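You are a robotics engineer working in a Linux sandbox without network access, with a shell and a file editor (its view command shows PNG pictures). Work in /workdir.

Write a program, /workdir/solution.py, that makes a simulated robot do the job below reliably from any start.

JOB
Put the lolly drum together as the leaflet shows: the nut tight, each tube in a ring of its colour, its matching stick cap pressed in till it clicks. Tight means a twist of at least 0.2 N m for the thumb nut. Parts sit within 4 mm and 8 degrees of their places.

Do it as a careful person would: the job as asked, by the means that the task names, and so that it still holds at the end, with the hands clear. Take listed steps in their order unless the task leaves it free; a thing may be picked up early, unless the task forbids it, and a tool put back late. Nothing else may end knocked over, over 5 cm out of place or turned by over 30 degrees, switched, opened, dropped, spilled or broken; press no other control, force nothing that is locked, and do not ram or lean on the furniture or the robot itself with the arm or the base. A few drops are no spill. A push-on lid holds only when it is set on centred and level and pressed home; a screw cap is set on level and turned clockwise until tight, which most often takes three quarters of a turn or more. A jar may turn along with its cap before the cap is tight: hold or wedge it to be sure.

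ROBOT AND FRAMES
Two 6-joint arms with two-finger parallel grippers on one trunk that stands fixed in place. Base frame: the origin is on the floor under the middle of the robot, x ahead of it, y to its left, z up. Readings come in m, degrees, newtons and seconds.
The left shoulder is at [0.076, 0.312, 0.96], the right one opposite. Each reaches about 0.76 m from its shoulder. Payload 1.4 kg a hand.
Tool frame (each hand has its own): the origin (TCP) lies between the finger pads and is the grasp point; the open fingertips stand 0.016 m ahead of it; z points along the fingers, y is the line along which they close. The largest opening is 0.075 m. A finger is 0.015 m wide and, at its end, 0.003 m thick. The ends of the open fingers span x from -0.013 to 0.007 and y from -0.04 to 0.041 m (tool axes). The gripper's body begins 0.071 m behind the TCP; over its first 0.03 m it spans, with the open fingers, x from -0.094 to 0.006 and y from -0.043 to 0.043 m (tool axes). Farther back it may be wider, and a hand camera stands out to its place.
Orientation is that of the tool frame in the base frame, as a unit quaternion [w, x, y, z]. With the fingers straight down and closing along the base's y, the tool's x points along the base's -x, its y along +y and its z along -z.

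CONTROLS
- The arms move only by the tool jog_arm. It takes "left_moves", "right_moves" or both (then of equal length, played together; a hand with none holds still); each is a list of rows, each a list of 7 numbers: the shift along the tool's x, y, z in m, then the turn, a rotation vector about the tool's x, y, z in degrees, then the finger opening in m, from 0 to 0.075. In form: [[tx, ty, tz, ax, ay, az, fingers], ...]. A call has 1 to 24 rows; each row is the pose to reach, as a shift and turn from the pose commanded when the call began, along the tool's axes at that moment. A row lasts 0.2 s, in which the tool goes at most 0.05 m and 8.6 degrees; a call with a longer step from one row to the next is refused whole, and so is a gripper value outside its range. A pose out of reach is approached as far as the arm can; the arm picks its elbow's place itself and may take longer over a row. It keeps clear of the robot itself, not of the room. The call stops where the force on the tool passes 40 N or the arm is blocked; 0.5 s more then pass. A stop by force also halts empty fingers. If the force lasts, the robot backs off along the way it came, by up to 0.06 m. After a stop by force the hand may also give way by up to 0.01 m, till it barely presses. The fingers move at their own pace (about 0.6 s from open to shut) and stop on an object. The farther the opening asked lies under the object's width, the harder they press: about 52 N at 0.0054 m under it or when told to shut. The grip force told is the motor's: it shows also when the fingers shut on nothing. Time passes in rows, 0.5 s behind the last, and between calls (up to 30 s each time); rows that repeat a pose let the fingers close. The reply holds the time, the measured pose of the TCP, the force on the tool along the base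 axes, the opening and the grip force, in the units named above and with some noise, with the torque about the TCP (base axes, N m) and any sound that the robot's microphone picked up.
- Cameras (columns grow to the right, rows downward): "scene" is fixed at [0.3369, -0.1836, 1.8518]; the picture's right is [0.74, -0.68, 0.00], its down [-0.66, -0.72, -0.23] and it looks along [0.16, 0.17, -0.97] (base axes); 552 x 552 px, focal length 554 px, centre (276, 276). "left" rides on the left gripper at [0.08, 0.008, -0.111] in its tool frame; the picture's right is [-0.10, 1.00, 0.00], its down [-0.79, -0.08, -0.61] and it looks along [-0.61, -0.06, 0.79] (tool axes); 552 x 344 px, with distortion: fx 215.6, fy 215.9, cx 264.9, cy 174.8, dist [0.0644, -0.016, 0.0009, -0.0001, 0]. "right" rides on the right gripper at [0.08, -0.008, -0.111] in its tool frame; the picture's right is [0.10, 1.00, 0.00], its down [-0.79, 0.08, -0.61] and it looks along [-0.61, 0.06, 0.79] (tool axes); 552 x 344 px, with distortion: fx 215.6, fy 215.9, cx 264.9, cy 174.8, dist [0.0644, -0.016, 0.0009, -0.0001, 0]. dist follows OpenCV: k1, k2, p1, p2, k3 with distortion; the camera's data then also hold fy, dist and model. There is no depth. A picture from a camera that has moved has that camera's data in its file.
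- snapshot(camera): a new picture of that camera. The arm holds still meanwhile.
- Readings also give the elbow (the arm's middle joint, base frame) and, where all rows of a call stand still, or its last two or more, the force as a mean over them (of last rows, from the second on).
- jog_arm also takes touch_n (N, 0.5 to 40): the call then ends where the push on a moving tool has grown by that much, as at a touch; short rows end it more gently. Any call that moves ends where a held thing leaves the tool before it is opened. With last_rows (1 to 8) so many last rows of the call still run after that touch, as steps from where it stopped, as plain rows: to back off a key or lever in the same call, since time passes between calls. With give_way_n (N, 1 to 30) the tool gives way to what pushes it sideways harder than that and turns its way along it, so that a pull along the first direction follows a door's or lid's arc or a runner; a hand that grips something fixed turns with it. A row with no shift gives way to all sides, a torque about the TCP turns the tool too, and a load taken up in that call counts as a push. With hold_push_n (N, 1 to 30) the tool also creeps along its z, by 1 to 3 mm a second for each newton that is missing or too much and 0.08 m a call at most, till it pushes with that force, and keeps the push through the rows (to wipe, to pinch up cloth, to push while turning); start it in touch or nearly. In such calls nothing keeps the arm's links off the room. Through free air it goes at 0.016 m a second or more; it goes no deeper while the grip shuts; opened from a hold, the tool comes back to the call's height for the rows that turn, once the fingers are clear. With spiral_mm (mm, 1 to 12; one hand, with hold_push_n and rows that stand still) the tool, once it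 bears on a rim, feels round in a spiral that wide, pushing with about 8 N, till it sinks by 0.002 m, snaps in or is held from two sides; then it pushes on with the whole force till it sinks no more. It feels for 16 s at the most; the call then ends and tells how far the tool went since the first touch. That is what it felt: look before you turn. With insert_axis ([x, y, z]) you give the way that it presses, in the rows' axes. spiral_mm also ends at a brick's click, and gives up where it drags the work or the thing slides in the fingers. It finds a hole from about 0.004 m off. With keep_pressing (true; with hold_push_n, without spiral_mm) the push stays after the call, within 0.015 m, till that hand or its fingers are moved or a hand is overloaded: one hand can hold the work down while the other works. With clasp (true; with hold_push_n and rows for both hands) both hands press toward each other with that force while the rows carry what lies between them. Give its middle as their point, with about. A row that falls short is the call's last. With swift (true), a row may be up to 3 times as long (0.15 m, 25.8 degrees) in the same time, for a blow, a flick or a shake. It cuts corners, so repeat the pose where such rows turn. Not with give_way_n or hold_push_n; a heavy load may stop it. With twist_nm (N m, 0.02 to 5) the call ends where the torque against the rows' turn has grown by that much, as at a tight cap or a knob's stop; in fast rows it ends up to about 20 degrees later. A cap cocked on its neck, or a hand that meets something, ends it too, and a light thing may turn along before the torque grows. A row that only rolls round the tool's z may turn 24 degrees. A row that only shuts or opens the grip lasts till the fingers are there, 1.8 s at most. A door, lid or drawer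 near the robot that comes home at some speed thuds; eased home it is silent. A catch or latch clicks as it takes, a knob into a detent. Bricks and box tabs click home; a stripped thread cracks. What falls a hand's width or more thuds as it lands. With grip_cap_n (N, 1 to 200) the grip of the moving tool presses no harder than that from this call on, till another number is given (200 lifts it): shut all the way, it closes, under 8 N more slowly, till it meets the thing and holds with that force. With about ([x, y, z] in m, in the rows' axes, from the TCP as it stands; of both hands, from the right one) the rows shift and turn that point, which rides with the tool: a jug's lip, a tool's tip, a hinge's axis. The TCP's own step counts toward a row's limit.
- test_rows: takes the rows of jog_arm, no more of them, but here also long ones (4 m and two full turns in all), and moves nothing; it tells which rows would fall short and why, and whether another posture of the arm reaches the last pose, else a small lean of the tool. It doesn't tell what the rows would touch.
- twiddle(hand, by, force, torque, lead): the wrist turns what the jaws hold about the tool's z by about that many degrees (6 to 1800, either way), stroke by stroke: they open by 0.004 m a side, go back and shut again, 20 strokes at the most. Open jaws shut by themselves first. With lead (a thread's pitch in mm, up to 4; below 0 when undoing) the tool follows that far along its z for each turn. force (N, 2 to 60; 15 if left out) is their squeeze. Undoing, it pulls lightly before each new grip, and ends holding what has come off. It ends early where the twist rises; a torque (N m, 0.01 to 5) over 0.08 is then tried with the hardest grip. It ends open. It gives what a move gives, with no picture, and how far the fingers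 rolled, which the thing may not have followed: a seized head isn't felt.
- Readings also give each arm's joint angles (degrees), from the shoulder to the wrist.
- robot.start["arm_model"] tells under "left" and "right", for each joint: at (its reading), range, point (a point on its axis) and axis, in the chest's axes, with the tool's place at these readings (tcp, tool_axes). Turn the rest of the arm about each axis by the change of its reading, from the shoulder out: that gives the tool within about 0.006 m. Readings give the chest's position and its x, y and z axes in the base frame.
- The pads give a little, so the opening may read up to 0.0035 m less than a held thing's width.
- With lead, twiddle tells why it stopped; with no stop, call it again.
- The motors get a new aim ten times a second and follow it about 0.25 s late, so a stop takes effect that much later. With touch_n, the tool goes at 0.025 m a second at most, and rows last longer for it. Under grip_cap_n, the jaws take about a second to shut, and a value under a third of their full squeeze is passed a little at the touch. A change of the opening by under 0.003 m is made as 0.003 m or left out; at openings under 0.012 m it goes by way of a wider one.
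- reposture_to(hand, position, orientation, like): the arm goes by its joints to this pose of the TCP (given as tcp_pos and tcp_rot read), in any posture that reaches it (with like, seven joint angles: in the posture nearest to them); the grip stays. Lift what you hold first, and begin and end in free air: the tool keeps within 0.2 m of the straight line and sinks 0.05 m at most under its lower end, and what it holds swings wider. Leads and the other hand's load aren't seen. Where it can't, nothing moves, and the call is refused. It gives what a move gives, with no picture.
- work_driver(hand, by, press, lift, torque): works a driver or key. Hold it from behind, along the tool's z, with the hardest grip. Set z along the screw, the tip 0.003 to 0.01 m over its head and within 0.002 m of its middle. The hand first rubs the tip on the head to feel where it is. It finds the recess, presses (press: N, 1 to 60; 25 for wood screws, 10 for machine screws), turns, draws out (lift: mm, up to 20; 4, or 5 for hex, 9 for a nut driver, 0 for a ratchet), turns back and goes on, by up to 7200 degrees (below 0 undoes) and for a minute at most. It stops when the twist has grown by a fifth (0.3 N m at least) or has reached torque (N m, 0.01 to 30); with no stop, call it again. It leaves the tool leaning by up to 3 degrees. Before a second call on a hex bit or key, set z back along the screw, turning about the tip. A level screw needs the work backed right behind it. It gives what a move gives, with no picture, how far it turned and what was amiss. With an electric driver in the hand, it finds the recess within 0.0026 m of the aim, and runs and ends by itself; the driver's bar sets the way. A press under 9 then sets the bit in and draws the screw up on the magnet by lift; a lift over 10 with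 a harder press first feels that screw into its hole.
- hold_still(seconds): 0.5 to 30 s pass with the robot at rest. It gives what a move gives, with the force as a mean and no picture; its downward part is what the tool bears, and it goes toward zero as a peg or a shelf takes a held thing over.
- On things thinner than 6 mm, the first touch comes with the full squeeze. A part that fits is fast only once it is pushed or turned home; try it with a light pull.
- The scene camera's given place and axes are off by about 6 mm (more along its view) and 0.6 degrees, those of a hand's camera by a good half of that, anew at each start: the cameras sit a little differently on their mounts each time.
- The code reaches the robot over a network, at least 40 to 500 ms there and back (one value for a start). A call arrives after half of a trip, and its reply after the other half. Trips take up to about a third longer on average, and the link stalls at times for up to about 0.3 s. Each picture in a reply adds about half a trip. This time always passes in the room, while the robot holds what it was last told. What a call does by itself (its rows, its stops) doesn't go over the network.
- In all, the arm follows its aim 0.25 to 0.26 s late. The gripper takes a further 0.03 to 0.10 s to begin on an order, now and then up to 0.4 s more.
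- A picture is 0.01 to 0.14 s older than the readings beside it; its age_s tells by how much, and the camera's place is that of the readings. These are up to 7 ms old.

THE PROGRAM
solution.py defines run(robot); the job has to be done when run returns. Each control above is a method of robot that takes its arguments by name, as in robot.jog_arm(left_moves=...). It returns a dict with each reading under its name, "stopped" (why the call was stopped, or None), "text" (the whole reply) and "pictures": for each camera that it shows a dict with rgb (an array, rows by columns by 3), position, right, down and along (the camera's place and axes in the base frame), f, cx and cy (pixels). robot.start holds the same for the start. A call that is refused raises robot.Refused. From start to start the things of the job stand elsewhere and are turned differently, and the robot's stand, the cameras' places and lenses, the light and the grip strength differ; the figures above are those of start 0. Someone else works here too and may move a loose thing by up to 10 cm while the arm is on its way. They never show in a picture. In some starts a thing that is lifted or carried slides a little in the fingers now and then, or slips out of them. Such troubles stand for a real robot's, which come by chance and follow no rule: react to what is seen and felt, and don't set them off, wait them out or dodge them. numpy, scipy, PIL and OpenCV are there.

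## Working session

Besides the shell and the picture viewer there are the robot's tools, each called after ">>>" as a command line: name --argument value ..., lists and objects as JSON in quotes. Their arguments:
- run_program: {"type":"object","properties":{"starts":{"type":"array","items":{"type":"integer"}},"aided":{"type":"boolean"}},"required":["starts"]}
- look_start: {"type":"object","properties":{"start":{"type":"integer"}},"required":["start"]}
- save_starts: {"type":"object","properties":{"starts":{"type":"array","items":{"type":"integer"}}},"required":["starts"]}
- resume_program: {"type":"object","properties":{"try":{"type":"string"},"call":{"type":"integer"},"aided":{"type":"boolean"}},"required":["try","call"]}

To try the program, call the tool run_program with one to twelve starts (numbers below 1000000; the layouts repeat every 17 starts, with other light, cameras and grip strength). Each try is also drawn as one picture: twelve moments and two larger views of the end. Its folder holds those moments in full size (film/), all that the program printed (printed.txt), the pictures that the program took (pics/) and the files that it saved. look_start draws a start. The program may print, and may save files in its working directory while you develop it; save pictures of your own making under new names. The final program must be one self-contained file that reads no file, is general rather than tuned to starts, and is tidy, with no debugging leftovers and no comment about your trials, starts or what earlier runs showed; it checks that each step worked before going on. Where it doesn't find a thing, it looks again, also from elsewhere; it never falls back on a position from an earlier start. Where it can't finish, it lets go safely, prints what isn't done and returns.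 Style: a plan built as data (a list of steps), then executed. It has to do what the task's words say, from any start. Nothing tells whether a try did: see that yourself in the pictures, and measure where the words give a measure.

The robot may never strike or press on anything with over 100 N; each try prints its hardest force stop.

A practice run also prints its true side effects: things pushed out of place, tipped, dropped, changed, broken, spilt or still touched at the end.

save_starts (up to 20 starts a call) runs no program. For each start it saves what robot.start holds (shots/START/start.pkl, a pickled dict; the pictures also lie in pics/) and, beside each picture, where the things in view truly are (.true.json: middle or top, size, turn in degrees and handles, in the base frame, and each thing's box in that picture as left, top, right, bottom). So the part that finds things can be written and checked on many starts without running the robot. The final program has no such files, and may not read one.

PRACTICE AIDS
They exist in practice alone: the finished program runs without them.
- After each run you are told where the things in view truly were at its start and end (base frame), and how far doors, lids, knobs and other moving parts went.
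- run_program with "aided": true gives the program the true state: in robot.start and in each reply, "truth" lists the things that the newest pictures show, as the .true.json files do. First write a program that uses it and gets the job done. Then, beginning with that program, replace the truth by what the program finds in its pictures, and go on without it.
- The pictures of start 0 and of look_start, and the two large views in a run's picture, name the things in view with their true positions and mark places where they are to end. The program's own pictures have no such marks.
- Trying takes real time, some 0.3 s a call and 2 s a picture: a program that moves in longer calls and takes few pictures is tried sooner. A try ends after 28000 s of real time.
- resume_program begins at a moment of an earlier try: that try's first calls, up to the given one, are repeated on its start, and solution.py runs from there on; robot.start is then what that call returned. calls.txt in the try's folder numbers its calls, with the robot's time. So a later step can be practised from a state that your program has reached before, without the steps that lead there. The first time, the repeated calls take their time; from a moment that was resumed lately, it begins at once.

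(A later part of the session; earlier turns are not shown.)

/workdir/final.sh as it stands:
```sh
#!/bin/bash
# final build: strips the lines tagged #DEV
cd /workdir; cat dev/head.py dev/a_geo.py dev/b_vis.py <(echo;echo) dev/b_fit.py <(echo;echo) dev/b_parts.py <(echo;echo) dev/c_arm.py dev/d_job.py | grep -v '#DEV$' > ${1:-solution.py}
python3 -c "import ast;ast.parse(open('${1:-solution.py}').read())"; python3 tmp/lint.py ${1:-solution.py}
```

```bash
cd /workdir && cat dev/c_arm.py; cat dev/head.py
```

```text
# ---------------------------------------------------------------- arms

SHOULDER, UPPER_ARM, FOREARM, FOREARM_BEND = 0.02, 0.264, 0.2522, 0.2402
WRIST, HAND, CRANK = 0.074, 0.1662, 0.044
STIFFNESS = np.array([80.0, 80.0, 80.0, 20.0, 10.0, 10.0])
STICTION = np.radians([0.2, 0.85, 0.4, 0.35, 0.3, 0.2])
JERKINESS = np.radians([0.08, 0.12, 0.25, 0.18, 0.15, 0.12])
WRIST_RANGE = np.radians([87.0, 87.0, 117.0])
WIDEST = 0.075
TCP, TIP = np.zeros(3), np.array([0.003, 0.0, 0.0157])

# The rim of a finger as its camera sees it, round the tip (tool x, outward from the opening, tool z).
FINGER = np.array([(-22.5, 1, -4.3), (-18.8, 1, 1.7), (-14.8, 1, 7.7), (-10.5, 1, 11.2), (-7.6, 1, 14.3), (-4.6, 1, 15.9),
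                   (-0.3, 1, 16.1), (4.7, 1, 15.7), (7.7, 1.7, 9.2), (7.7, 2.5, 5.0), (7.7, 3.1, 1.6), (7.7, 3.9, -2.8),
                   (7.7, 5, -8.0), (7.7, 6, -13.9), (7.7, 8.7, -21.0), (7.7, 11.8, -29.0)]) / 1000
FINGER_ROOT = np.array([(8, 27, -72), (8, 1, -72), (-90, 1, -72)]) / 1000

# Balls (tool x, y, z and radius) that enclose the camera, the gripper's body and the roots of the fingers.
HAND_BALLS = np.array([(80, 0, -111, 20), (45, 0, -130, 20), (-20, 0, -100, 28), (-5, 45, -70, 16), (-5, -45, -70, 16),
                       (-75, 30, -80, 20), (-75, -30, -80, 20), (-44, 0, -170, 40)]) / 1000
FINGER_BALLS = np.array([(0, 2, 8, 8), (0, 5, -20, 9), (-28, 3, -20, 9), (-5, 10, -45, 13), (-50, 5, -45, 11)]) / 1000


def tip_depth(tilt):
    """How far the fingertips reach below the TCP."""
    return -(attitude(0, tilt) @ TIP)[2]


def clearance(p, R, opening, posts):
    """How far the hand in a pose keeps from upright cylinders (x, y, radius, top)."""
    fingers = FINGER_BALLS + (0, opening / 2, 0, 0)
    balls = np.vstack([HAND_BALLS, fingers, fingers * (1, -1, 1, 1)])
    middles = p + balls[:, :3] @ R.T
    across = np.linalg.norm(middles[:, None, :2] - posts[:, :2], axis=2) - posts[:, 2]
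    above = middles[:, 2:] - posts[:, 3]
    gap = np.hypot(np.maximum(across, 0), np.maximum(above, 0)) + np.minimum(np.maximum(across, above), 0)
    return float(np.min(gap - balls[:, 3:]))


class Arm:
    """One arm, steered in joint space so that its stiction and sag can be made up for."""

    def __init__(self, robot, side):
        self.robot, self.side = robot, side
        self.sign = 1 if side == 'left' else -1
        axis = robot.start['arm_model'][side]['point']
        self.base = np.array(robot.start['chest position']) + (axis[0][0], axis[0][1], axis[1][2])
        self.heard = ''
        self.read(robot.start)
        self.aim = self.q.copy()
        self.grip = min(self.opening, WIDEST)
        self.lag = np.stack([np.zeros(6), STICTION], 1)
        self.lag_doubt = np.tile(np.diag(np.radians([0.2, 0.12]) ** 2), (6, 1, 1))
        self.droop = np.eye(3)
        self.mount = None
        self.load, self.source, self.weight = None, None, 0.0

    # Kinematics.

    def forward(self, q):
        swing, shoulder, elbow, pitch, yaw, roll = q
        out = level(np.degrees(swing))
        fore, lean = shoulder + elbow - FOREARM_BEND, np.pi - shoulder - elbow - pitch
        link, x0 = np.sin(lean) * out - np.cos(lean) * UP, -np.cos(lean) * out - np.sin(lean) * UP
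        z = np.cos(yaw) * link + np.sin(yaw) * cross(UP, out)
        x = np.cos(roll) * x0 + np.sin(roll) * cross(z, x0)
        p = (self.base + out * (SHOULDER + UPPER_ARM * np.sin(shoulder) + FOREARM * np.sin(fore))
             + UP * (UPPER_ARM * np.cos(shoulder) + FOREARM * np.cos(fore)) + WRIST * link + HAND * z + CRANK * x)
        return p, np.column_stack([x, cross(z, x), z])

    def inverse(self, p, R):
        """Joint angles for a pose, and the distance from shoulder to wrist."""
        x, z = R[:, 0], R[:, 2]
        w = p - CRANK * x - HAND * z - self.base
        swing = np.arctan2(w[1], w[0])
        out = level(np.degrees(swing))
        lean = np.arctan2(z @ out, -z[2])
        a, b = w @ out - WRIST * np.sin(lean) - SHOULDER, w[2] + WRIST * np.cos(lean)
        bend = np.arccos(np.clip((a * a + b * b - UPPER_ARM ** 2 - FOREARM ** 2) / (2 * UPPER_ARM * FOREARM), -1, 0.875))
        shoulder = np.arctan2(a, b) - np.arctan2(FOREARM * np.sin(bend), UPPER_ARM + FOREARM * np.cos(bend))
        elbow = bend + FOREARM_BEND
        x0 = -np.cos(lean) * out - np.sin(lean) * UP
        return np.array([swing, shoulder, elbow, np.pi - lean - shoulder - elbow, np.arcsin(z @ cross(UP, out)),
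                         np.arctan2(x @ cross(z, x0), x @ x0)]), np.hypot(a, b)

    def jacobian(self, q, point=TCP):
        p, R = self.forward(q)
        moved = [self.forward(q + e) for e in 1e-5 * np.eye(6)]
        return np.array([[*(a + B @ point - p - R @ point), *rotvec(B @ R.T)] for a, B in moved]).T / 1e-5

    def lean(self, p):
        """The turn from the tool's orientation as read to its true one, with the tool at p."""
        swing = rot_z(bearing(p - self.base))
        return swing @ self.droop @ swing.T

    def reaches(self, p, R, stretch=0.492):
        q, length = self.inverse(p, self.lean(p).T @ R)
        return 0.2 < length < stretch and np.all(np.abs(q[3:]) < WRIST_RANGE - np.radians([3, 7, 7]))

    # Readings.

    def read(self, reply):
        """Take the readings over; the finer TCP reading refines the joint angles."""
        side, sign = self.side, self.sign
        j = np.radians(reply[side + '_joint angles'])
        q = np.array([-sign * j[0], j[1], j[3], j[4], sign * (j[5] - np.pi / 2), -sign * j[6]])
        self.q = q + np.linalg.pinv(self.jacobian(q)[:3]) @ (reply[side + '_tcp_pos'] - self.forward(q)[0])
        self.p, self.R_read = self.forward(self.q)
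        self.opening = reply[side + '_opening']
        self.force, self.torque = np.array(reply[side + '_contact_force']), np.array(reply[side + '_wrist_torque'])
        self.heard += str(reply.get('heard') or '')
        self.reply = reply  #DEV

    @property
    def R(self):
        return self.lean(self.p) @ self.R_read

    def at(self, point):
        return self.p + self.R @ point

    def local(self, point):
        return (point - self.p) @ self.R

    def placed(self, held):
        """A body given in tool axes, in base axes."""
        return Body(held.pieces, self.at(held.p), self.R @ held.R)

    def hold(self, body):
        """Take note that a body rides with the tool."""
        self.load = Body(body.pieces, self.local(body.p), self.R.T @ body.R)

    def slant(self):
        """The tool's tilt at which its load stands upright."""
        return np.degrees(np.arctan2(-self.load.R[0, 2], -self.load.R[2, 2]))

    # The hand's camera.

    def finger_rims(self, points=FINGER):
        return [self.p + ((points + (0, self.opening / 2, 0)) * (1, side, 1)) @ self.R.T for side in (-1, 1)]

    def view(self):
        """A picture from the hand, placed by the corrected pose, with the fingers masked."""
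        view = View(self.robot.snapshot(camera=self.side)['pictures'][self.side])
        lean = self.lean(self.p)
        view.p, view.R = self.p + lean @ (view.p - self.p), lean @ view.R
        if self.mount is None:
            self.mount = self.find_mount(view)
        view.p = view.p + self.R @ self.mount
        for rim in self.finger_rims(np.vstack([FINGER, FINGER_ROOT])):
            cv2.fillPoly(view.hidden, [np.rint(view.project(rim)).astype(np.int32)], 1.0)
        view.hidden[int(view.project(self.at((0, 0, -0.068))[None])[0, 1]):] = 1.0
        view.hidden = cv2.dilate(view.hidden, np.ones((7, 7), np.uint8))
        return view

    def find_mount(self, view):
        """How far the camera sits off its given place (tool axes), from where the open fingers show."""
        rims, normals = self.finger_rims(), []
        for rim in rims:
            pixels = view.project(rim)
            along = np.gradient(pixels, axis=0)
            normal = along[:, ::-1] * (1, -1) / np.linalg.norm(along, axis=1, keepdims=True)
            normals.append(normal * np.sign(np.sum(normal * (pixels - pixels.mean(0)))))
        rims, normals, best = np.vstack(rims), np.vstack(normals), np.zeros(3)
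        for step, gap in ((0.0016, 2.0), (0.0004, 1.2), (0.0001, 1.0)):
            line = np.arange(-7, 8) * step
            shifts = best + np.stack(np.meshgrid(line, line, line), -1).reshape(-1, 3)
            pixels = view.project(rims - (shifts @ self.R.T)[:, None])
            inside, outside = (view.sample(view.maps['bright'], pixels + s * gap * normals) for s in (-1, 1))
            score = np.mean((outside - inside) / (0.1 + outside[len(shifts) // 2] + inside[len(shifts) // 2]), 1)
            best = shifts[score.argmax()]
        if score.max() < 0.1:
            raise Trouble(f'the {self.side} camera does not show its fingers')
        return best

    def level_by(self, view, body, *more):
        """Learn how the tool leans from a body that stands level; the view and the bodies turn along."""
        turn, swing = between(body.R[:, 2], UP), rot_z(bearing(self.p - self.base))
        self.droop = swing.T @ turn @ swing @ self.droop
        for thing in (view, body, *more):
            thing.p, thing.R = self.p + turn @ (thing.p - self.p), turn @ thing.R

    # Motion.

    def split(self, start, end):
        """Joint aims from start to end, each within a row's length of the one before."""
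        (a, A), (b, B) = self.forward(start), self.forward(end)
        if np.linalg.norm(b - a) < 0.047 and np.linalg.norm(rotvec(A.T @ B)) < 0.145:
            return [end]
        return self.split(start, (start + end) / 2) + self.split((start + end) / 2, end)

    def send(self, aims, grips=None, **options):
        """Play joint aims as rows; False if the robot stopped early or fell short."""
        grips = [self.grip] * len(aims) if grips is None else grips
        rows, last = [], self.aim
        for aim, grip in zip(aims, grips):
            aim = np.concatenate([aim[:3], np.clip(aim[3:], -WRIST_RANGE, WRIST_RANGE)])
            rows += [(step, grip) for step in self.split(last, aim)]
            last = aim
        for first in range(0, len(rows), 24):
            p, R = self.forward(self.aim)
            poses = [(*self.forward(aim), grip) for aim, grip in rows[first:first + 24]]
            moves = [[float(v) for v in (*((a - p) @ R), *np.degrees(rotvec(R.T @ B)), grip)] for a, B, grip in poses]
            reply = self.robot.jog_arm(**{self.side + '_moves': moves}, **options)
            self.read(reply)
            self.aim, self.grip = rows[first:first + 24][-1]
            halted = reply['stopped'] or 'out of reach' in reply['text']
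            if halted:
                self.aim = self.q.copy()
                self.lag_doubt[:, 0, 0] += np.radians(0.3) ** 2
                note('halted', self.side, mm(self.p), np.degrees(self.q))  #DEV
            elif np.linalg.norm(self.forward(self.aim)[0] - self.p) > 0.045 and self.force[2] < 6: note('FAR', mm(self.forward(self.aim)[0] - self.p))  #DEV
            if self.load is not None and self.opening < 0.005:
                raise Trouble(f'a part has slipped out of the {self.side} hand')
            if halted:
                return False
        return True

    def follow(self, path, free=True, pull=None, **options):
        """Go through joint angles: moving joints lead by their sag and stiction, the others by their sag alone."""
        aims, last, way = [], self.q, np.zeros(6)
        for q in path:
            moving = np.abs(q - last) > np.radians(0.025)
            way, last = np.where(moving, np.sign(q - last), way), np.where(moving, q, last)
            aims.append(q + self.lag[:, 0] + way * self.lag[:, 1])
            if pull is not None:
                aims[-1] += min(len(aims) / min(len(path), 3), 1) * pull @ self.jacobian(q)[:3] / STIFFNESS
        done = self.send(aims + aims[-1:], **options)
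        if done and free:
            for j in np.flatnonzero(way):
                h, doubt = np.array([1.0, way[j]]), self.lag_doubt[j] + np.diag(np.radians([0.04, 0.01]) ** 2)
                gain = doubt @ h / (h @ doubt @ h + JERKINESS[j] ** 2)
                self.lag[j] += gain * np.clip(self.aim[j] - self.q[j] - h @ self.lag[j], -0.06, 0.06)
                self.lag[j, 1] = np.clip(self.lag[j, 1], 0.3 * STICTION[j], 2.5 * STICTION[j])
                self.lag_doubt[j] = doubt - np.outer(gain, h @ doubt)
        return done

    def line(self, poses, pace):
        """Joint angles along straight lines through poses, easing in and out."""
        poses = [(self.p, self.R_read)] + [(p, self.lean(p).T @ R) for p, R in poses]
        legs = [(a, A, b - a, rotvec(A.T @ B)) for (a, A), (b, B) in zip(poses, poses[1:])]
        ends = np.cumsum([0] + [max(np.linalg.norm(d), np.linalg.norm(w) * 0.3, 1e-6) for _, _, d, w in legs])
        count = int(min(1.6 * ends[-1] / pace, ends[-1] / pace + 2)) + 1
        steps, path = np.cumsum([min(k + 1, count - k, 3) for k in range(count)]), []
        for s in ends[-1] * steps / steps[-1]:
            k = min(np.searchsorted(ends, s) - 1, len(legs) - 1)
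            (a, A, d, w), part = legs[k], (s - ends[k]) / (ends[k + 1] - ends[k])
            path.append(self.inverse(a + part * d, A @ rot(part * w))[0])
        return path

    def move(self, p, R=None, via=(), pace=0.03, **options):
        return self.follow(self.line([*via, (p, self.R if R is None else R)], pace), **options)

    def travel(self, p, R, height):
        """Up to a height, across, and down to a pose."""
        over = [np.array([*spot[:2], max(spot[2], height)]) for spot in (self.p, p)]
        if not self.move(p, R, via=[(over[0], self.R), (over[1], R)]):
            raise Trouble(f'the {self.side} arm met something on its way')

    def settle(self, goal, point=TCP, across=0.001, height=0.002, tries=8):
        """Bring a point that rides with the tool to the goal, with the shoulder and wrist joints alone."""
        for _ in range(tries):
            miss = goal - self.at(point)
            if flat(miss) < across and abs(miss[2]) < height:
                return True
            J, step = self.jacobian(self.q, point)[:3], np.zeros(6)
            step[[3, 4]] = np.linalg.solve(J[:2, [3, 4]], miss[:2])
            if abs(miss[2] - J[2] @ step) > 0.7 * height:
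                step[[1, 3, 4]] = np.linalg.solve(J[:, [1, 3, 4]], miss)
            step[np.linalg.norm(J * step, axis=0) < 0.4 * across] = 0.0
            if np.abs(step).max() > np.radians(1.5):
                self.move(self.p + miss, pace=0.01)
            else:
                self.follow([self.q + step])
        return False

    def reach(self, goal, R, point=TCP, via=(), pace=0.03, **tolerances):
        self.move(goal - R @ point, R, via, pace)
        return self.settle(goal, point, **tolerances)

    def sinking(self, point):
        """The way that a point goes for each metre that the shoulder alone lets it down."""
        way = self.jacobian(self.q, point)[:3, 1]
        return way / -way[2]

    def lower(self, depth, point):
        """Let a point down with the shoulder alone, which moves smoothly; gives how far it sank."""
        start, turn = self.at(point)[2], -depth / self.jacobian(self.q, point)[2, 1]
        self.follow([self.q + turn * part * np.eye(6)[1] for part in np.linspace(0, 1, int(depth / 0.003) + 2)[1:]], free=False)
        note('lowered', mm(depth), mm(start - self.at(point)[2]), self.force)  #DEV
        return start - self.at(point)[2]

    def relax(self):
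        """Stop pushing: aim where the joints stand."""
        self.send([(self.aim + self.q + self.lag[:, 0]) / 2, self.q + self.lag[:, 0]])

    def carry(self, weight):
        """Allow for the weight (N) that the tool bears from now on."""
        sag, self.weight = self.jacobian(self.q)[2] * (weight - self.weight) / STIFFNESS, weight
        self.lag[:, 0] += sag
        self.lag_doubt[:, 0, 0] += (sag / 2) ** 2

    def bear(self, force, rows=4, point=TCP):
        """Push with a force (base axes) from where the tool stands."""
        give = self.jacobian(self.q, point)[:3].T @ force / STIFFNESS
        aim = self.q + self.lag[:, 0] + give + np.clip(give, -self.lag[:, 1], self.lag[:, 1])
        return self.send([self.aim + (aim - self.aim) * k / rows for k in range(1, rows + 1)] + [aim] * 2)

    def fingers(self, opening, rows=1, **options):
        return self.send([self.aim] * rows, [opening] * rows, **options)


"""Put the lolly drum together: plate on the post, nut tight, tubes in their rings, stick caps clicked in.

Things are found from above in the scene camera's picture, then measured closely by fitting their outlines in the hand
cameras' pictures. The arms' readings are only roughly true, so each part is lined up with its seat in one picture.
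PLAN, at the end of the file, lists the steps.
"""
```

```bash
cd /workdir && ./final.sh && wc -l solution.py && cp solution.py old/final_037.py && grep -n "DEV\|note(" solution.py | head
```

```text
unused in choose {'heading'}
unused in survey {'body'}
unused in take_nut {'h'}
1480 solution.py
```

>>> run_program --starts '[212,213,214,215,216,217,218,219,220,221,222,223]' --aided false

```text
start 212: the program ran to its end; ended at 103 s after 47 calls; force stops 0; side effects: none; picture: runs/037_start212/film.png
truly, at the start (base frame, m): lolly drum middle [0.593, 0.045, 0.787], turned -102.0 degrees; drum plate middle [0.661, 0.301, 0.734], turned -91.0 degrees; red lolly tube middle [0.504, -0.136, 0.774], turned -69.0 degrees; green lolly tube middle [0.444, -0.159, 0.774], turned -69.0 degrees; orange lolly tube middle [0.527, -0.196, 0.774], turned -69.0 degrees; red lolly tube middle [0.49, -0.279, 0.774], turned -69.0 degrees; green lolly tube middle [0.55, -0.256, 0.774], turned -69.0 degrees; orange lolly tube middle [0.467, -0.219, 0.774], turned -69.0 degrees; thumb nut middle [0.431, 0.062, 0.728], turned -74.0 degrees; red stick cap middle [0.443, 0.209, 0.771], turned -95.0 degrees; green stick cap middle [0.499, 0.204, 0.771], turned -95.0 degrees; orange stick cap middle [0.452, 0.317, 0.771], turned -95.0 degrees; red stick cap middle [0.503, 0.258, 0.771], turned -95.0 degrees; green stick cap middle [0.447, 0.263, 0.771], turned -95.0 degrees; orange stick cap middle [0.508, 0.312, 0.771], turned -95.0 degrees; stick holder middle [0.475, 0.261, 0.747], turned -95.0 degrees
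truly, at the end (base frame, m): lolly drum middle [0.593, 0.045, 0.787], turned -102.0 degrees; drum plate middle [0.731, 0.317, 0.734], turned -83.0 degrees; red lolly tube middle [0.504, -0.136, 0.774], turned -69.0 degrees; green lolly tube middle [0.444, -0.159, 0.774], turned -69.0 degrees; orange lolly tube middle [0.527, -0.196, 0.774], turned -69.0 degrees; red lolly tube middle [0.49, -0.279, 0.774], turned -69.0 degrees; green lolly tube middle [0.55, -0.256, 0.774], turned -69.0 degrees; orange lolly tube middle [0.467, -0.219, 0.774], turned -69.0 degrees; thumb nut middle [0.431, 0.062, 0.728], turned -74.0 degrees; red stick cap middle [0.443, 0.209, 0.771], turned -95.0 degrees; green stick cap middle [0.499, 0.204, 0.771], turned -95.0 degrees; orange stick cap middle [0.452, 0.317, 0.771], turned -95.0 degrees; red stick cap middle [0.503, 0.258, 0.771], turned -95.0 degrees; green stick cap middle [0.447, 0.263, 0.771], turned -95.0 degrees; orange stick cap middle [0.508, 0.312, 0.771], turned -95.0 degrees; stick holder middle [0.475, 0.261, 0.747], turned -95.0 degrees
Trying to put the plate on the post: the fingers did not close on the part.
Trying to put the plate on the post: the left arm cannot reach.
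Trying to put the plate on the post: the left arm cannot reach.
Trying to put the plate on the post: the left arm cannot reach.
Trying to put the plate on the post: the left arm cannot reach.
Not done: put the plate on the post; pick up the nut; draw the drum within reach of both hands; set the nut on the stud; tighten the nut; put tube 1 in a ring of its colour; put tube 2 in a ring of its colour; put tube 3 in a ring of its colour; put tube 4 in a ring of its colour; put tube 5 in a ring of its colour; put tube 6 in a ring of its colour; press stick cap 1 into a tube of its colour; press stick cap 2 into a tube of its colour; press stick cap 3 into a tube of its colour; press stick cap 4 into a tube of its colour; press stick cap 5 into a tube of its colour; press stick cap 6 into a tube of its colour.

start 213: the program ran to its end; ended at 788 s after 518 calls; force stops 0; side effects: none; picture: runs/037_start213/film.png
truly, at the start (base frame, m): lolly drum middle [0.592, 0.045, 0.787], turned -86.0 degrees; drum plate middle [0.653, 0.272, 0.734], turned -91.0 degrees; red lolly tube middle [0.58, -0.181, 0.774], turned -106.0 degrees; green lolly tube middle [0.519, -0.164, 0.774], turned -106.0 degrees; orange lolly tube middle [0.563, -0.243, 0.774], turned -106.0 degrees; red lolly tube middle [0.484, -0.287, 0.774], turned -106.0 degrees; green lolly tube middle [0.546, -0.304, 0.774], turned -106.0 degrees; orange lolly tube middle [0.501, -0.225, 0.774], turned -106.0 degrees; thumb nut middle [0.45, 0.122, 0.728], turned -110.0 degrees; red stick cap middle [0.432, 0.222, 0.771], turned -95.0 degrees; green stick cap middle [0.487, 0.218, 0.771], turned -95.0 degrees; orange stick cap middle [0.44, 0.33, 0.771], turned -95.0 degrees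; red stick cap middle [0.492, 0.272, 0.771], turned -95.0 degrees; green stick cap middle [0.436, 0.276, 0.771], turned -95.0 degrees; orange stick cap middle [0.496, 0.326, 0.771], turned -95.0 degrees; stick holder middle [0.464, 0.274, 0.747], turned -95.0 degrees
truly, at the end (base frame, m): lolly drum middle [0.476, -0.003, 0.787], turned -89.0 degrees; drum plate middle [0.475, -0.004, 0.826], turned -88.0 degrees; red lolly tube middle [0.478, -0.069, 0.792], turned -88.0 degrees; green lolly tube middle [0.534, -0.035, 0.792], turned -101.0 degrees; orange lolly tube middle [0.42, -0.038, 0.792], turned -72.0 degrees; red lolly tube middle [0.473, 0.063, 0.792], turned -66.0 degrees; green lolly tube middle [0.416, 0.028, 0.792], turned -74.0 degrees; orange lolly tube middle [0.531, 0.032, 0.792], turned -103.0 degrees; thumb nut middle [0.476, -0.003, 0.848], turned -142.0 degrees; red stick cap middle [0.478, -0.069, 0.828], turned -124.0 degrees; green stick cap middle [0.416, 0.028, 0.828], turned -121.0 degrees; orange stick cap middle [0.531, 0.032, 0.828], turned -128.0 degrees; red stick cap middle [0.473, 0.063, 0.828], turned -153.0 degrees; green stick cap middle [0.534, -0.035, 0.828], turned -128.0 degrees; orange stick cap middle [0.42, -0.038, 0.828], turned -164.0 degrees; stick holder middle [0.464, 0.274, 0.747], turned -95.0 degrees
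The lolly drum is put together.

start 214: the program ran to its end; ended at 913 s after 543 calls; force stops 0; side effects: none; picture: runs/037_start214/film.png
truly, at the start (base frame, m): lolly drum middle [0.57, 0.054, 0.787], turned -92.0 degrees; drum plate middle [0.654, 0.295, 0.734], turned -83.0 degrees; red lolly tube middle [0.589, -0.159, 0.774], turned -87.0 degrees; green lolly tube middle [0.525, -0.163, 0.774], turned -87.0 degrees; orange lolly tube middle [0.592, -0.223, 0.774], turned -87.0 degrees; red lolly tube middle [0.532, -0.29, 0.774], turned -87.0 degrees; green lolly tube middle [0.596, -0.287, 0.774], turned -87.0 degrees; orange lolly tube middle [0.528, -0.227, 0.774], turned -87.0 degrees; thumb nut middle [0.435, -0.006, 0.728], turned -63.0 degrees; red stick cap middle [0.441, 0.21, 0.771], turned -94.0 degrees; green stick cap middle [0.497, 0.207, 0.771], turned -94.0 degrees; orange stick cap middle [0.448, 0.318, 0.771], turned -94.0 degrees; red stick cap middle [0.501, 0.261, 0.771], turned -94.0 degrees; green stick cap middle [0.445, 0.264, 0.771], turned -94.0 degrees; orange stick cap middle [0.504, 0.315, 0.771], turned -94.0 degrees; stick holder middle [0.473, 0.263, 0.747], turned -94.0 degrees
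truly, at the end (base frame, m): lolly drum middle [0.476, -0.003, 0.787], turned -91.0 degrees; drum plate middle [0.476, -0.003, 0.826], turned -91.0 degrees; red lolly tube middle [0.474, -0.068, 0.792], turned -81.0 degrees; green lolly tube middle [0.533, -0.036, 0.792], turned -91.0 degrees; orange lolly tube middle [0.418, -0.034, 0.792], turned -64.0 degrees; red lolly tube middle [0.476, 0.064, 0.792], turned -41.0 degrees; green lolly tube middle [0.42, 0.032, 0.792], turned -31.0 degrees; orange lolly tube middle [0.534, 0.029, 0.792], turned -98.0 degrees; thumb nut middle [0.476, -0.003, 0.848], turned -142.0 degrees; red stick cap middle [0.474, -0.068, 0.828], turned -122.0 degrees; green stick cap middle [0.42, 0.032, 0.828], turned -117.0 degrees; orange stick cap middle [0.534, 0.029, 0.828], turned -128.0 degrees; red stick cap middle [0.476, 0.064, 0.828], turned -164.0 degrees; green stick cap middle [0.533, -0.036, 0.828], turned -120.0 degrees; orange stick cap middle [0.418, -0.034, 0.828], turned -177.0 degrees; stick holder middle [0.472, 0.264, 0.747], turned -93.0 degrees
Trying to put tube 6 in a ring of its colour: a part has slipped out of the right hand.
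The lolly drum is put together.

start 215: the program ran to its end; ended at 860 s after 571 calls; force stops 0; side effects: none; picture: runs/037_start215/film.png
truly, at the start (base frame, m): lolly drum middle [0.599, 0.051, 0.787], turned -85.0 degrees; drum plate middle [0.671, 0.319, 0.734], turned -98.0 degrees; red lolly tube middle [0.559, -0.161, 0.774], turned -76.0 degrees; green lolly tube middle [0.497, -0.177, 0.774], turned -76.0 degrees; orange lolly tube middle [0.575, -0.223, 0.774], turned -76.0 degrees; red lolly tube middle [0.529, -0.301, 0.774], turned -76.0 degrees; green lolly tube middle [0.591, -0.285, 0.774], turned -76.0 degrees; orange lolly tube middle [0.513, -0.239, 0.774], turned -76.0 degrees; thumb nut middle [0.434, 0.046, 0.728], turned -113.0 degrees; red stick cap middle [0.42, 0.21, 0.771], turned -91.0 degrees; green stick cap middle [0.476, 0.209, 0.771], turned -91.0 degrees; orange stick cap middle [0.423, 0.318, 0.771], turned -91.0 degrees; red stick cap middle [0.477, 0.263, 0.771], turned -91.0 degrees; green stick cap middle [0.421, 0.264, 0.771], turned -91.0 degrees; orange stick cap middle [0.479, 0.317, 0.771], turned -91.0 degrees; stick holder middle [0.449, 0.264, 0.747], turned -91.0 degrees
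truly, at the end (base frame, m): lolly drum middle [0.479, -0.008, 0.787], turned -91.0 degrees; drum plate middle [0.479, -0.008, 0.826], turned -88.0 degrees; red lolly tube middle [0.482, -0.074, 0.792], turned -84.0 degrees; green lolly tube middle [0.538, -0.039, 0.792], turned -69.0 degrees; orange lolly tube middle [0.423, -0.043, 0.792], turned -46.0 degrees; red lolly tube middle [0.477, 0.059, 0.792], turned -28.0 degrees; green lolly tube middle [0.421, 0.024, 0.792], turned -29.0 degrees; orange lolly tube middle [0.535, 0.026, 0.792], turned -7.0 degrees; thumb nut middle [0.479, -0.008, 0.848], turned -110.0 degrees; red stick cap middle [0.482, -0.074, 0.828], turned -119.0 degrees; green stick cap middle [0.421, 0.024, 0.828], turned -116.0 degrees; orange stick cap middle [0.535, 0.026, 0.828], turned -124.0 degrees; red stick cap middle [0.477, 0.059, 0.828], turned -93.0 degrees; green stick cap middle [0.538, -0.039, 0.828], turned -118.0 degrees; orange stick cap middle [0.423, -0.043, 0.828], turned -108.0 degrees; stick holder middle [0.45, 0.264, 0.747], turned -91.0 degrees
Trying to put the plate on the post: a part has slipped out of the left hand.
The lolly drum is put together.

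start 216: the program ran to its end; ended at 865 s after 576 calls; force stops 0; side effects: none; picture: runs/037_start216/film.png
truly, at the start (base frame, m): lolly drum middle [0.61, 0.057, 0.787], turned -84.0 degrees; drum plate middle [0.66, 0.314, 0.734], turned -102.0 degrees; red lolly tube middle [0.511, -0.136, 0.774], turned -66.0 degrees; green lolly tube middle [0.452, -0.162, 0.774], turned -66.0 degrees; orange lolly tube middle [0.537, -0.194, 0.774], turned -66.0 degrees; red lolly tube middle [0.504, -0.278, 0.774], turned -66.0 degrees; green lolly tube middle [0.563, -0.252, 0.774], turned -66.0 degrees; orange lolly tube middle [0.478, -0.22, 0.774], turned -66.0 degrees; thumb nut middle [0.469, 0.002, 0.728], turned -93.0 degrees; red stick cap middle [0.446, 0.222, 0.771], turned -83.0 degrees; green stick cap middle [0.502, 0.229, 0.771], turned -83.0 degrees; orange stick cap middle [0.433, 0.329, 0.771], turned -83.0 degrees; red stick cap middle [0.495, 0.282, 0.771], turned -83.0 degrees; green stick cap middle [0.439, 0.275, 0.771], turned -83.0 degrees; orange stick cap middle [0.488, 0.336, 0.771], turned -83.0 degrees; stick holder middle [0.467, 0.279, 0.747], turned -83.0 degrees
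truly, at the end (base frame, m): lolly drum middle [0.478, -0.002, 0.787], turned -87.0 degrees; drum plate middle [0.477, -0.002, 0.826], turned -87.0 degrees; red lolly tube middle [0.48, -0.067, 0.792], turned -47.0 degrees; green lolly tube middle [0.536, -0.033, 0.792], turned -70.0 degrees; orange lolly tube middle [0.422, -0.038, 0.792], turned -37.0 degrees; red lolly tube middle [0.473, 0.063, 0.792], turned -22.0 degrees; green lolly tube middle [0.418, 0.029, 0.792], turned -23.0 degrees; orange lolly tube middle [0.534, 0.033, 0.792], turned -8.0 degrees; thumb nut middle [0.478, -0.002, 0.848], turned 84.0 degrees; red stick cap middle [0.48, -0.067, 0.828], turned -111.0 degrees; green stick cap middle [0.418, 0.029, 0.828], turned -111.0 degrees; orange stick cap middle [0.534, 0.033, 0.828], turned -116.0 degrees; red stick cap middle [0.473, 0.063, 0.828], turned -108.0 degrees; green stick cap middle [0.536, -0.033, 0.828], turned -121.0 degrees; orange stick cap middle [0.422, -0.038, 0.828], turned -130.0 degrees; stick holder middle [0.467, 0.279, 0.747], turned -83.0 degrees
Trying to put tube 6 in a ring of its colour: a part has slipped out of the right hand.
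The lolly drum is put together.

start 217: the program ran to its end; ended at 903 s after 522 calls; force stops 0; side effects: none; picture: runs/037_start217/film.png
truly, at the start (base frame, m): lolly drum middle [0.594, 0.057, 0.787], turned -90.0 degrees; drum plate middle [0.669, 0.297, 0.734], turned -95.0 degrees; red lolly tube middle [0.527, -0.165, 0.774], turned -104.0 degrees; green lolly tube middle [0.465, -0.149, 0.774], turned -104.0 degrees; orange lolly tube middle [0.511, -0.227, 0.774], turned -104.0 degrees; red lolly tube middle [0.433, -0.273, 0.774], turned -104.0 degrees; green lolly tube middle [0.495, -0.289, 0.774], turned -104.0 degrees; orange lolly tube middle [0.449, -0.211, 0.774], turned -104.0 degrees; thumb nut middle [0.443, -0.041, 0.728], turned -95.0 degrees; red stick cap middle [0.448, 0.249, 0.771], turned -94.0 degrees; green stick cap middle [0.504, 0.245, 0.771], turned -94.0 degrees; orange stick cap middle [0.456, 0.357, 0.771], turned -94.0 degrees; red stick cap middle [0.508, 0.299, 0.771], turned -94.0 degrees; green stick cap middle [0.452, 0.303, 0.771], turned -94.0 degrees; orange stick cap middle [0.512, 0.353, 0.771], turned -94.0 degrees; stick holder middle [0.48, 0.301, 0.747], turned -94.0 degrees
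truly, at the end (base frame, m): lolly drum middle [0.473, 0.017, 0.787], turned -88.0 degrees; drum plate middle [0.473, 0.016, 0.826], turned -86.0 degrees; red lolly tube middle [0.478, -0.049, 0.792], turned -97.0 degrees; green lolly tube middle [0.532, -0.013, 0.792], turned -101.0 degrees; orange lolly tube middle [0.417, -0.02, 0.792], turned -76.0 degrees; red lolly tube middle [0.467, 0.083, 0.792], turned -67.0 degrees; green lolly tube middle [0.414, 0.046, 0.792], turned -76.0 degrees; orange lolly tube middle [0.528, 0.053, 0.792], turned -104.0 degrees; thumb nut middle [0.473, 0.017, 0.848], turned -111.0 degrees; red stick cap middle [0.478, -0.049, 0.828], turned -127.0 degrees; green stick cap middle [0.414, 0.046, 0.828], turned -123.0 degrees; orange stick cap middle [0.528, 0.053, 0.828], turned -131.0 degrees; red stick cap middle [0.467, 0.083, 0.828], turned -161.0 degrees; green stick cap middle [0.532, -0.013, 0.828], turned -121.0 degrees; orange stick cap middle [0.417, -0.02, 0.828], turned -174.0 degrees; stick holder middle [0.48, 0.301, 0.747], turned -94.0 degrees
The lolly drum is put together.

start 218: the program ran to its end; ended at 822 s after 512 calls; force stops 0; side effects: none; picture: runs/037_start218/film.png
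truly, at the start (base frame, m): lolly drum middle [0.602, 0.047, 0.787], turned -79.0 degrees; drum plate middle [0.656, 0.281, 0.734], turned -92.0 degrees; red lolly tube middle [0.535, -0.121, 0.774], turned -94.0 degrees; green lolly tube middle [0.471, -0.117, 0.774], turned -94.0 degrees; orange lolly tube middle [0.531, -0.185, 0.774], turned -94.0 degrees; red lolly tube middle [0.463, -0.245, 0.774], turned -94.0 degrees; green lolly tube middle [0.527, -0.249, 0.774], turned -94.0 degrees; orange lolly tube middle [0.467, -0.181, 0.774], turned -94.0 degrees; thumb nut middle [0.429, -0.029, 0.728], turned -85.0 degrees; red stick cap middle [0.44, 0.248, 0.771], turned -99.0 degrees; green stick cap middle [0.496, 0.239, 0.771], turned -99.0 degrees; orange stick cap middle [0.457, 0.354, 0.771], turned -99.0 degrees; red stick cap middle [0.504, 0.292, 0.771], turned -99.0 degrees; green stick cap middle [0.449, 0.301, 0.771], turned -99.0 degrees; orange stick cap middle [0.512, 0.346, 0.771], turned -99.0 degrees; stick holder middle [0.476, 0.297, 0.747], turned -99.0 degrees
truly, at the end (base frame, m): lolly drum middle [0.476, 0.042, 0.787], turned -70.0 degrees; drum plate middle [0.476, 0.043, 0.826], turned -70.0 degrees; red lolly tube middle [0.499, -0.019, 0.792], turned -98.0 degrees; green lolly tube middle [0.542, 0.03, 0.792], turned -83.0 degrees; orange lolly tube middle [0.433, -0.007, 0.792], turned -70.0 degrees; red lolly tube middle [0.453, 0.105, 0.792], turned -55.0 degrees; green lolly tube middle [0.411, 0.055, 0.792], turned -79.0 degrees; orange lolly tube middle [0.519, 0.094, 0.792], turned -99.0 degrees; thumb nut middle [0.476, 0.042, 0.848], turned -80.0 degrees; red stick cap middle [0.499, -0.019, 0.828], turned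 -127.0 degrees; green stick cap middle [0.411, 0.055, 0.828], turned -127.0 degrees; orange stick cap middle [0.519, 0.094, 0.828], turned -131.0 degrees; red stick cap middle [0.453, 0.105, 0.828], turned -163.0 degrees; green stick cap middle [0.542, 0.03, 0.828], turned -177.0 degrees; orange stick cap middle [0.433, -0.007, 0.828], turned -178.0 degrees; stick holder middle [0.475, 0.298, 0.747], turned -98.0 degrees
The lolly drum is put together.

start 219: the program ran to its end; ended at 314 s after 254 calls; force stops 0; side effects: none; picture: runs/037_start219/film.png
truly, at the start (base frame, m): lolly drum middle [0.591, 0.039, 0.787], turned -91.0 degrees; drum plate middle [0.673, 0.268, 0.734], turned -97.0 degrees; red lolly tube middle [0.576, -0.195, 0.774], turned -120.0 degrees; green lolly tube middle [0.521, -0.163, 0.774], turned -120.0 degrees; orange lolly tube middle [0.544, -0.251, 0.774], turned -120.0 degrees; red lolly tube middle [0.457, -0.274, 0.774], turned -120.0 degrees; green lolly tube middle [0.512, -0.306, 0.774], turned -120.0 degrees; orange lolly tube middle [0.489, -0.219, 0.774], turned -120.0 degrees; thumb nut middle [0.458, 0.038, 0.728], turned -89.0 degrees; red stick cap middle [0.453, 0.255, 0.771], turned -87.0 degrees; green stick cap middle [0.509, 0.258, 0.771], turned -87.0 degrees; orange stick cap middle [0.447, 0.363, 0.771], turned -87.0 degrees; red stick cap middle [0.506, 0.312, 0.771], turned -87.0 degrees; green stick cap middle [0.45, 0.309, 0.771], turned -87.0 degrees; orange stick cap middle [0.503, 0.366, 0.771], turned -87.0 degrees; stick holder middle [0.478, 0.311, 0.747], turned -87.0 degrees
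truly, at the end (base frame, m): lolly drum middle [0.482, -0.008, 0.787], turned -96.0 degrees; drum plate middle [0.482, -0.009, 0.826], turned -93.0 degrees; red lolly tube middle [0.576, -0.195, 0.774], turned -120.0 degrees; green lolly tube middle [0.521, -0.163, 0.774], turned -120.0 degrees; orange lolly tube middle [0.544, -0.251, 0.774], turned -120.0 degrees; red lolly tube middle [0.457, -0.274, 0.774], turned -120.0 degrees; green lolly tube middle [0.512, -0.306, 0.774], turned -120.0 degrees; orange lolly tube middle [0.489, -0.219, 0.774], turned -120.0 degrees; thumb nut middle [0.502, -0.035, 0.83], turned -133.0 degrees; red stick cap middle [0.453, 0.255, 0.771], turned -87.0 degrees; green stick cap middle [0.509, 0.258, 0.771], turned -87.0 degrees; orange stick cap middle [0.447, 0.363, 0.771], turned -87.0 degrees; red stick cap middle [0.506, 0.312, 0.771], turned -87.0 degrees; green stick cap middle [0.45, 0.309, 0.771], turned -87.0 degrees; orange stick cap middle [0.503, 0.366, 0.771], turned -87.0 degrees; stick holder middle [0.478, 0.311, 0.747], turned -87.0 degrees
Trying to set the nut on the stud: a thing does not show where it was expected.
Trying to tighten the nut: a thing does not show where it was expected.
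Trying to tighten the nut: a thing does not show where it was expected.
Trying to tighten the nut: a thing does not show where it was expected.
Trying to tighten the nut: a thing does not show where it was expected.
Trying to tighten the nut: a thing does not show where it was expected.
Not done: tighten the nut; put tube 1 in a ring of its colour; put tube 2 in a ring of its colour; put tube 3 in a ring of its colour; put tube 4 in a ring of its colour; put tube 5 in a ring of its colour; put tube 6 in a ring of its colour; press stick cap 1 into a tube of its colour; press stick cap 2 into a tube of its colour; press stick cap 3 into a tube of its colour; press stick cap 4 into a tube of its colour; press stick cap 5 into a tube of its colour; press stick cap 6 into a tube of its colour.

start 220: the program ran to its end; ended at 964 s after 509 calls; force stops 0; side effects: none; picture: runs/037_start220/film.png
truly, at the start (base frame, m): lolly drum middle [0.597, 0.048, 0.787], turned -96.0 degrees; drum plate middle [0.634, 0.328, 0.734], turned -90.0 degrees; red lolly tube middle [0.498, -0.154, 0.774], turned -91.0 degrees; green lolly tube middle [0.434, -0.153, 0.774], turned -91.0 degrees; orange lolly tube middle [0.497, -0.218, 0.774], turned -91.0 degrees; red lolly tube middle [0.432, -0.281, 0.774], turned -91.0 degrees; green lolly tube middle [0.496, -0.282, 0.774], turned -91.0 degrees; orange lolly tube middle [0.433, -0.217, 0.774], turned -91.0 degrees; thumb nut middle [0.446, -0.031, 0.728], turned -110.0 degrees; red stick cap middle [0.43, 0.215, 0.771], turned -93.0 degrees; green stick cap middle [0.486, 0.212, 0.771], turned -93.0 degrees; orange stick cap middle [0.435, 0.323, 0.771], turned -93.0 degrees; red stick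 cap middle [0.489, 0.266, 0.771], turned -93.0 degrees; green stick cap middle [0.433, 0.269, 0.771], turned -93.0 degrees; orange stick cap middle [0.491, 0.32, 0.771], turned -93.0 degrees; stick holder middle [0.461, 0.268, 0.747], turned -93.0 degrees
truly, at the end (base frame, m): lolly drum middle [0.474, 0.002, 0.787], turned -93.0 degrees; drum plate middle [0.474, 0.002, 0.826], turned -92.0 degrees; red lolly tube middle [0.471, -0.065, 0.792], turned -93.0 degrees; green lolly tube middle [0.53, -0.034, 0.792], turned -95.0 degrees; orange lolly tube middle [0.416, -0.029, 0.792], turned -68.0 degrees; red lolly tube middle [0.477, 0.067, 0.792], turned -47.0 degrees; green lolly tube middle [0.418, 0.038, 0.792], turned -28.0 degrees; orange lolly tube middle [0.532, 0.033, 0.792], turned -107.0 degrees; thumb nut middle [0.474, 0.002, 0.848], turned -125.0 degrees; red stick cap middle [0.471, -0.065, 0.828], turned -121.0 degrees; green stick cap middle [0.418, 0.038, 0.828], turned -115.0 degrees; orange stick cap middle [0.532, 0.033, 0.828], turned -127.0 degrees; red stick cap middle [0.477, 0.067, 0.828], turned -95.0 degrees; green stick cap middle [0.53, -0.034, 0.828], turned -125.0 degrees; orange stick cap middle [0.416, -0.029, 0.828], turned -122.0 degrees; stick holder middle [0.461, 0.268, 0.747], turned -92.0 degrees
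The lolly drum is put together.

start 221: the program ran to its end; ended at 820 s after 539 calls; force stops 0; side effects: none; picture: runs/037_start221/film.png
truly, at the start (base frame, m): lolly drum middle [0.617, 0.057, 0.787], turned -85.0 degrees; drum plate middle [0.658, 0.321, 0.734], turned -99.0 degrees; red lolly tube middle [0.501, -0.102, 0.774], turned -83.0 degrees; green lolly tube middle [0.438, -0.11, 0.774], turned -83.0 degrees; orange lolly tube middle [0.509, -0.166, 0.774], turned -83.0 degrees; red lolly tube middle [0.452, -0.237, 0.774], turned -83.0 degrees; green lolly tube middle [0.516, -0.23, 0.774], turned -83.0 degrees; orange lolly tube middle [0.445, -0.173, 0.774], turned -83.0 degrees; thumb nut middle [0.446, 0.043, 0.728], turned -113.0 degrees; red stick cap middle [0.449, 0.217, 0.771], turned -84.0 degrees; green stick cap middle [0.505, 0.223, 0.771], turned -84.0 degrees; orange stick cap middle [0.438, 0.324, 0.771], turned -84.0 degrees; red stick cap middle [0.499, 0.277, 0.771], turned -84.0 degrees; green stick cap middle [0.443, 0.271, 0.771], turned -84.0 degrees; orange stick cap middle [0.493, 0.33, 0.771], turned -84.0 degrees; stick holder middle [0.471, 0.274, 0.747], turned -84.0 degrees
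truly, at the end (base frame, m): lolly drum middle [0.488, 0.049, 0.787], turned -87.0 degrees; drum plate middle [0.487, 0.048, 0.826], turned -87.0 degrees; red lolly tube middle [0.491, -0.017, 0.792], turned -82.0 degrees; green lolly tube middle [0.547, 0.018, 0.792], turned -106.0 degrees; orange lolly tube middle [0.432, 0.013, 0.792], turned -62.0 degrees; red lolly tube middle [0.483, 0.115, 0.792], turned -17.0 degrees; green lolly tube middle [0.428, 0.078, 0.792], turned -25.0 degrees; orange lolly tube middle [0.543, 0.084, 0.792], turned -102.0 degrees; thumb nut middle [0.488, 0.049, 0.848], turned -130.0 degrees; red stick cap middle [0.491, -0.017, 0.828], turned -108.0 degrees; green stick cap middle [0.428, 0.078, 0.828], turned -107.0 degrees; orange stick cap middle [0.543, 0.084, 0.828], turned -112.0 degrees; red stick cap middle [0.483, 0.115, 0.828], turned -158.0 degrees; green stick cap middle [0.547, 0.018, 0.828], turned -63.0 degrees; orange stick cap middle [0.432, 0.013, 0.828], turned -164.0 degrees; stick holder middle [0.471, 0.274, 0.747], turned -84.0 degrees
The lolly drum is put together.

start 222: the program ran to its end; ended at 825 s after 537 calls; force stops 0; side effects: none; picture: runs/037_start222/film.png
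truly, at the start (base frame, m): lolly drum middle [0.618, 0.05, 0.787], turned -102.0 degrees; drum plate middle [0.675, 0.307, 0.734], turned -85.0 degrees; red lolly tube middle [0.542, -0.152, 0.774], turned -110.0 degrees; green lolly tube middle [0.482, -0.13, 0.774], turned -110.0 degrees; orange lolly tube middle [0.52, -0.212, 0.774], turned -110.0 degrees; red lolly tube middle [0.438, -0.25, 0.774], turned -110.0 degrees; green lolly tube middle [0.498, -0.272, 0.774], turned -110.0 degrees; orange lolly tube middle [0.46, -0.19, 0.774], turned -110.0 degrees; thumb nut middle [0.465, -0.016, 0.728], turned -66.0 degrees; red stick cap middle [0.458, 0.214, 0.771], turned -76.0 degrees; green stick cap middle [0.513, 0.227, 0.771], turned -76.0 degrees; orange stick cap middle [0.432, 0.319, 0.771], turned -76.0 degrees; red stick cap middle [0.499, 0.28, 0.771], turned -76.0 degrees; green stick cap middle [0.445, 0.266, 0.771], turned -76.0 degrees; orange stick cap middle [0.486, 0.332, 0.771], turned -76.0 degrees; stick holder middle [0.472, 0.273, 0.747], turned -76.0 degrees
truly, at the end (base frame, m): lolly drum middle [0.473, 0.01, 0.787], turned -105.0 degrees; drum plate middle [0.473, 0.01, 0.826], turned -105.0 degrees; red lolly tube middle [0.456, -0.053, 0.792], turned -95.0 degrees; green lolly tube middle [0.427, 0.057, 0.792], turned -110.0 degrees; orange lolly tube middle [0.41, -0.007, 0.792], turned -83.0 degrees; red lolly tube middle [0.491, 0.073, 0.792], turned -77.0 degrees; green lolly tube middle [0.52, -0.036, 0.792], turned -85.0 degrees; orange lolly tube middle [0.538, 0.028, 0.792], turned -107.0 degrees; thumb nut middle [0.473, 0.01, 0.848], turned -76.0 degrees; red stick cap middle [0.456, -0.053, 0.828], turned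 -105.0 degrees; green stick cap middle [0.427, 0.057, 0.828], turned -102.0 degrees; orange stick cap middle [0.538, 0.028, 0.828], turned -107.0 degrees; red stick cap middle [0.491, 0.073, 0.828], turned -70.0 degrees; green stick cap middle [0.52, -0.036, 0.828], turned -58.0 degrees; orange stick cap middle [0.41, -0.007, 0.828], turned -118.0 degrees; stick holder middle [0.472, 0.273, 0.747], turned -76.0 degrees
The lolly drum is put together.

start 223: the program ran to its end; ended at 780 s after 516 calls; force stops 0; side effects: none; picture: runs/037_start223/film.png
truly, at the start (base frame, m): lolly drum middle [0.606, 0.043, 0.787], turned -99.0 degrees; drum plate middle [0.661, 0.316, 0.734], turned -81.0 degrees; red lolly tube middle [0.548, -0.145, 0.774], turned -108.0 degrees; green lolly tube middle [0.487, -0.126, 0.774], turned -108.0 degrees; orange lolly tube middle [0.529, -0.206, 0.774], turned -108.0 degrees; red lolly tube middle [0.449, -0.248, 0.774], turned -108.0 degrees; green lolly tube middle [0.51, -0.267, 0.774], turned -108.0 degrees; orange lolly tube middle [0.468, -0.187, 0.774], turned -108.0 degrees; thumb nut middle [0.416, 0.021, 0.728], turned -84.0 degrees; red stick cap middle [0.437, 0.245, 0.771], turned -92.0 degrees; green stick cap middle [0.493, 0.243, 0.771], turned -92.0 degrees; orange stick cap middle [0.442, 0.353, 0.771], turned -92.0 degrees; red stick cap middle [0.495, 0.297, 0.771], turned -92.0 degrees; green stick cap middle [0.439, 0.299, 0.771], turned -92.0 degrees; orange stick cap middle [0.498, 0.351, 0.771], turned -92.0 degrees; stick holder middle [0.467, 0.298, 0.747], turned -92.0 degrees
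truly, at the end (base frame, m): lolly drum middle [0.474, 0.021, 0.787], turned -102.0 degrees; drum plate middle [0.474, 0.021, 0.826], turned -99.0 degrees; red lolly tube middle [0.464, -0.044, 0.792], turned -93.0 degrees; green lolly tube middle [0.422, 0.062, 0.792], turned -84.0 degrees; orange lolly tube middle [0.412, -0.003, 0.792], turned -78.0 degrees; red lolly tube middle [0.485, 0.085, 0.792], turned -68.0 degrees; green lolly tube middle [0.525, -0.021, 0.792], turned -87.0 degrees; orange lolly tube middle [0.536, 0.044, 0.792], turned -103.0 degrees; thumb nut middle [0.474, 0.021, 0.848], turned -97.0 degrees; red stick cap middle [0.464, -0.044, 0.828], turned -124.0 degrees; green stick cap middle [0.422, 0.062, 0.828], turned -117.0 degrees; orange stick cap middle [0.536, 0.044, 0.828], turned -128.0 degrees; red stick cap middle [0.485, 0.085, 0.828], turned -74.0 degrees; green stick cap middle [0.525, -0.021, 0.828], turned -126.0 degrees; orange stick cap middle [0.412, -0.003, 0.828], turned -141.0 degrees; stick holder middle [0.467, 0.298, 0.747], turned -92.0 degrees
The lolly drum is put together.
```

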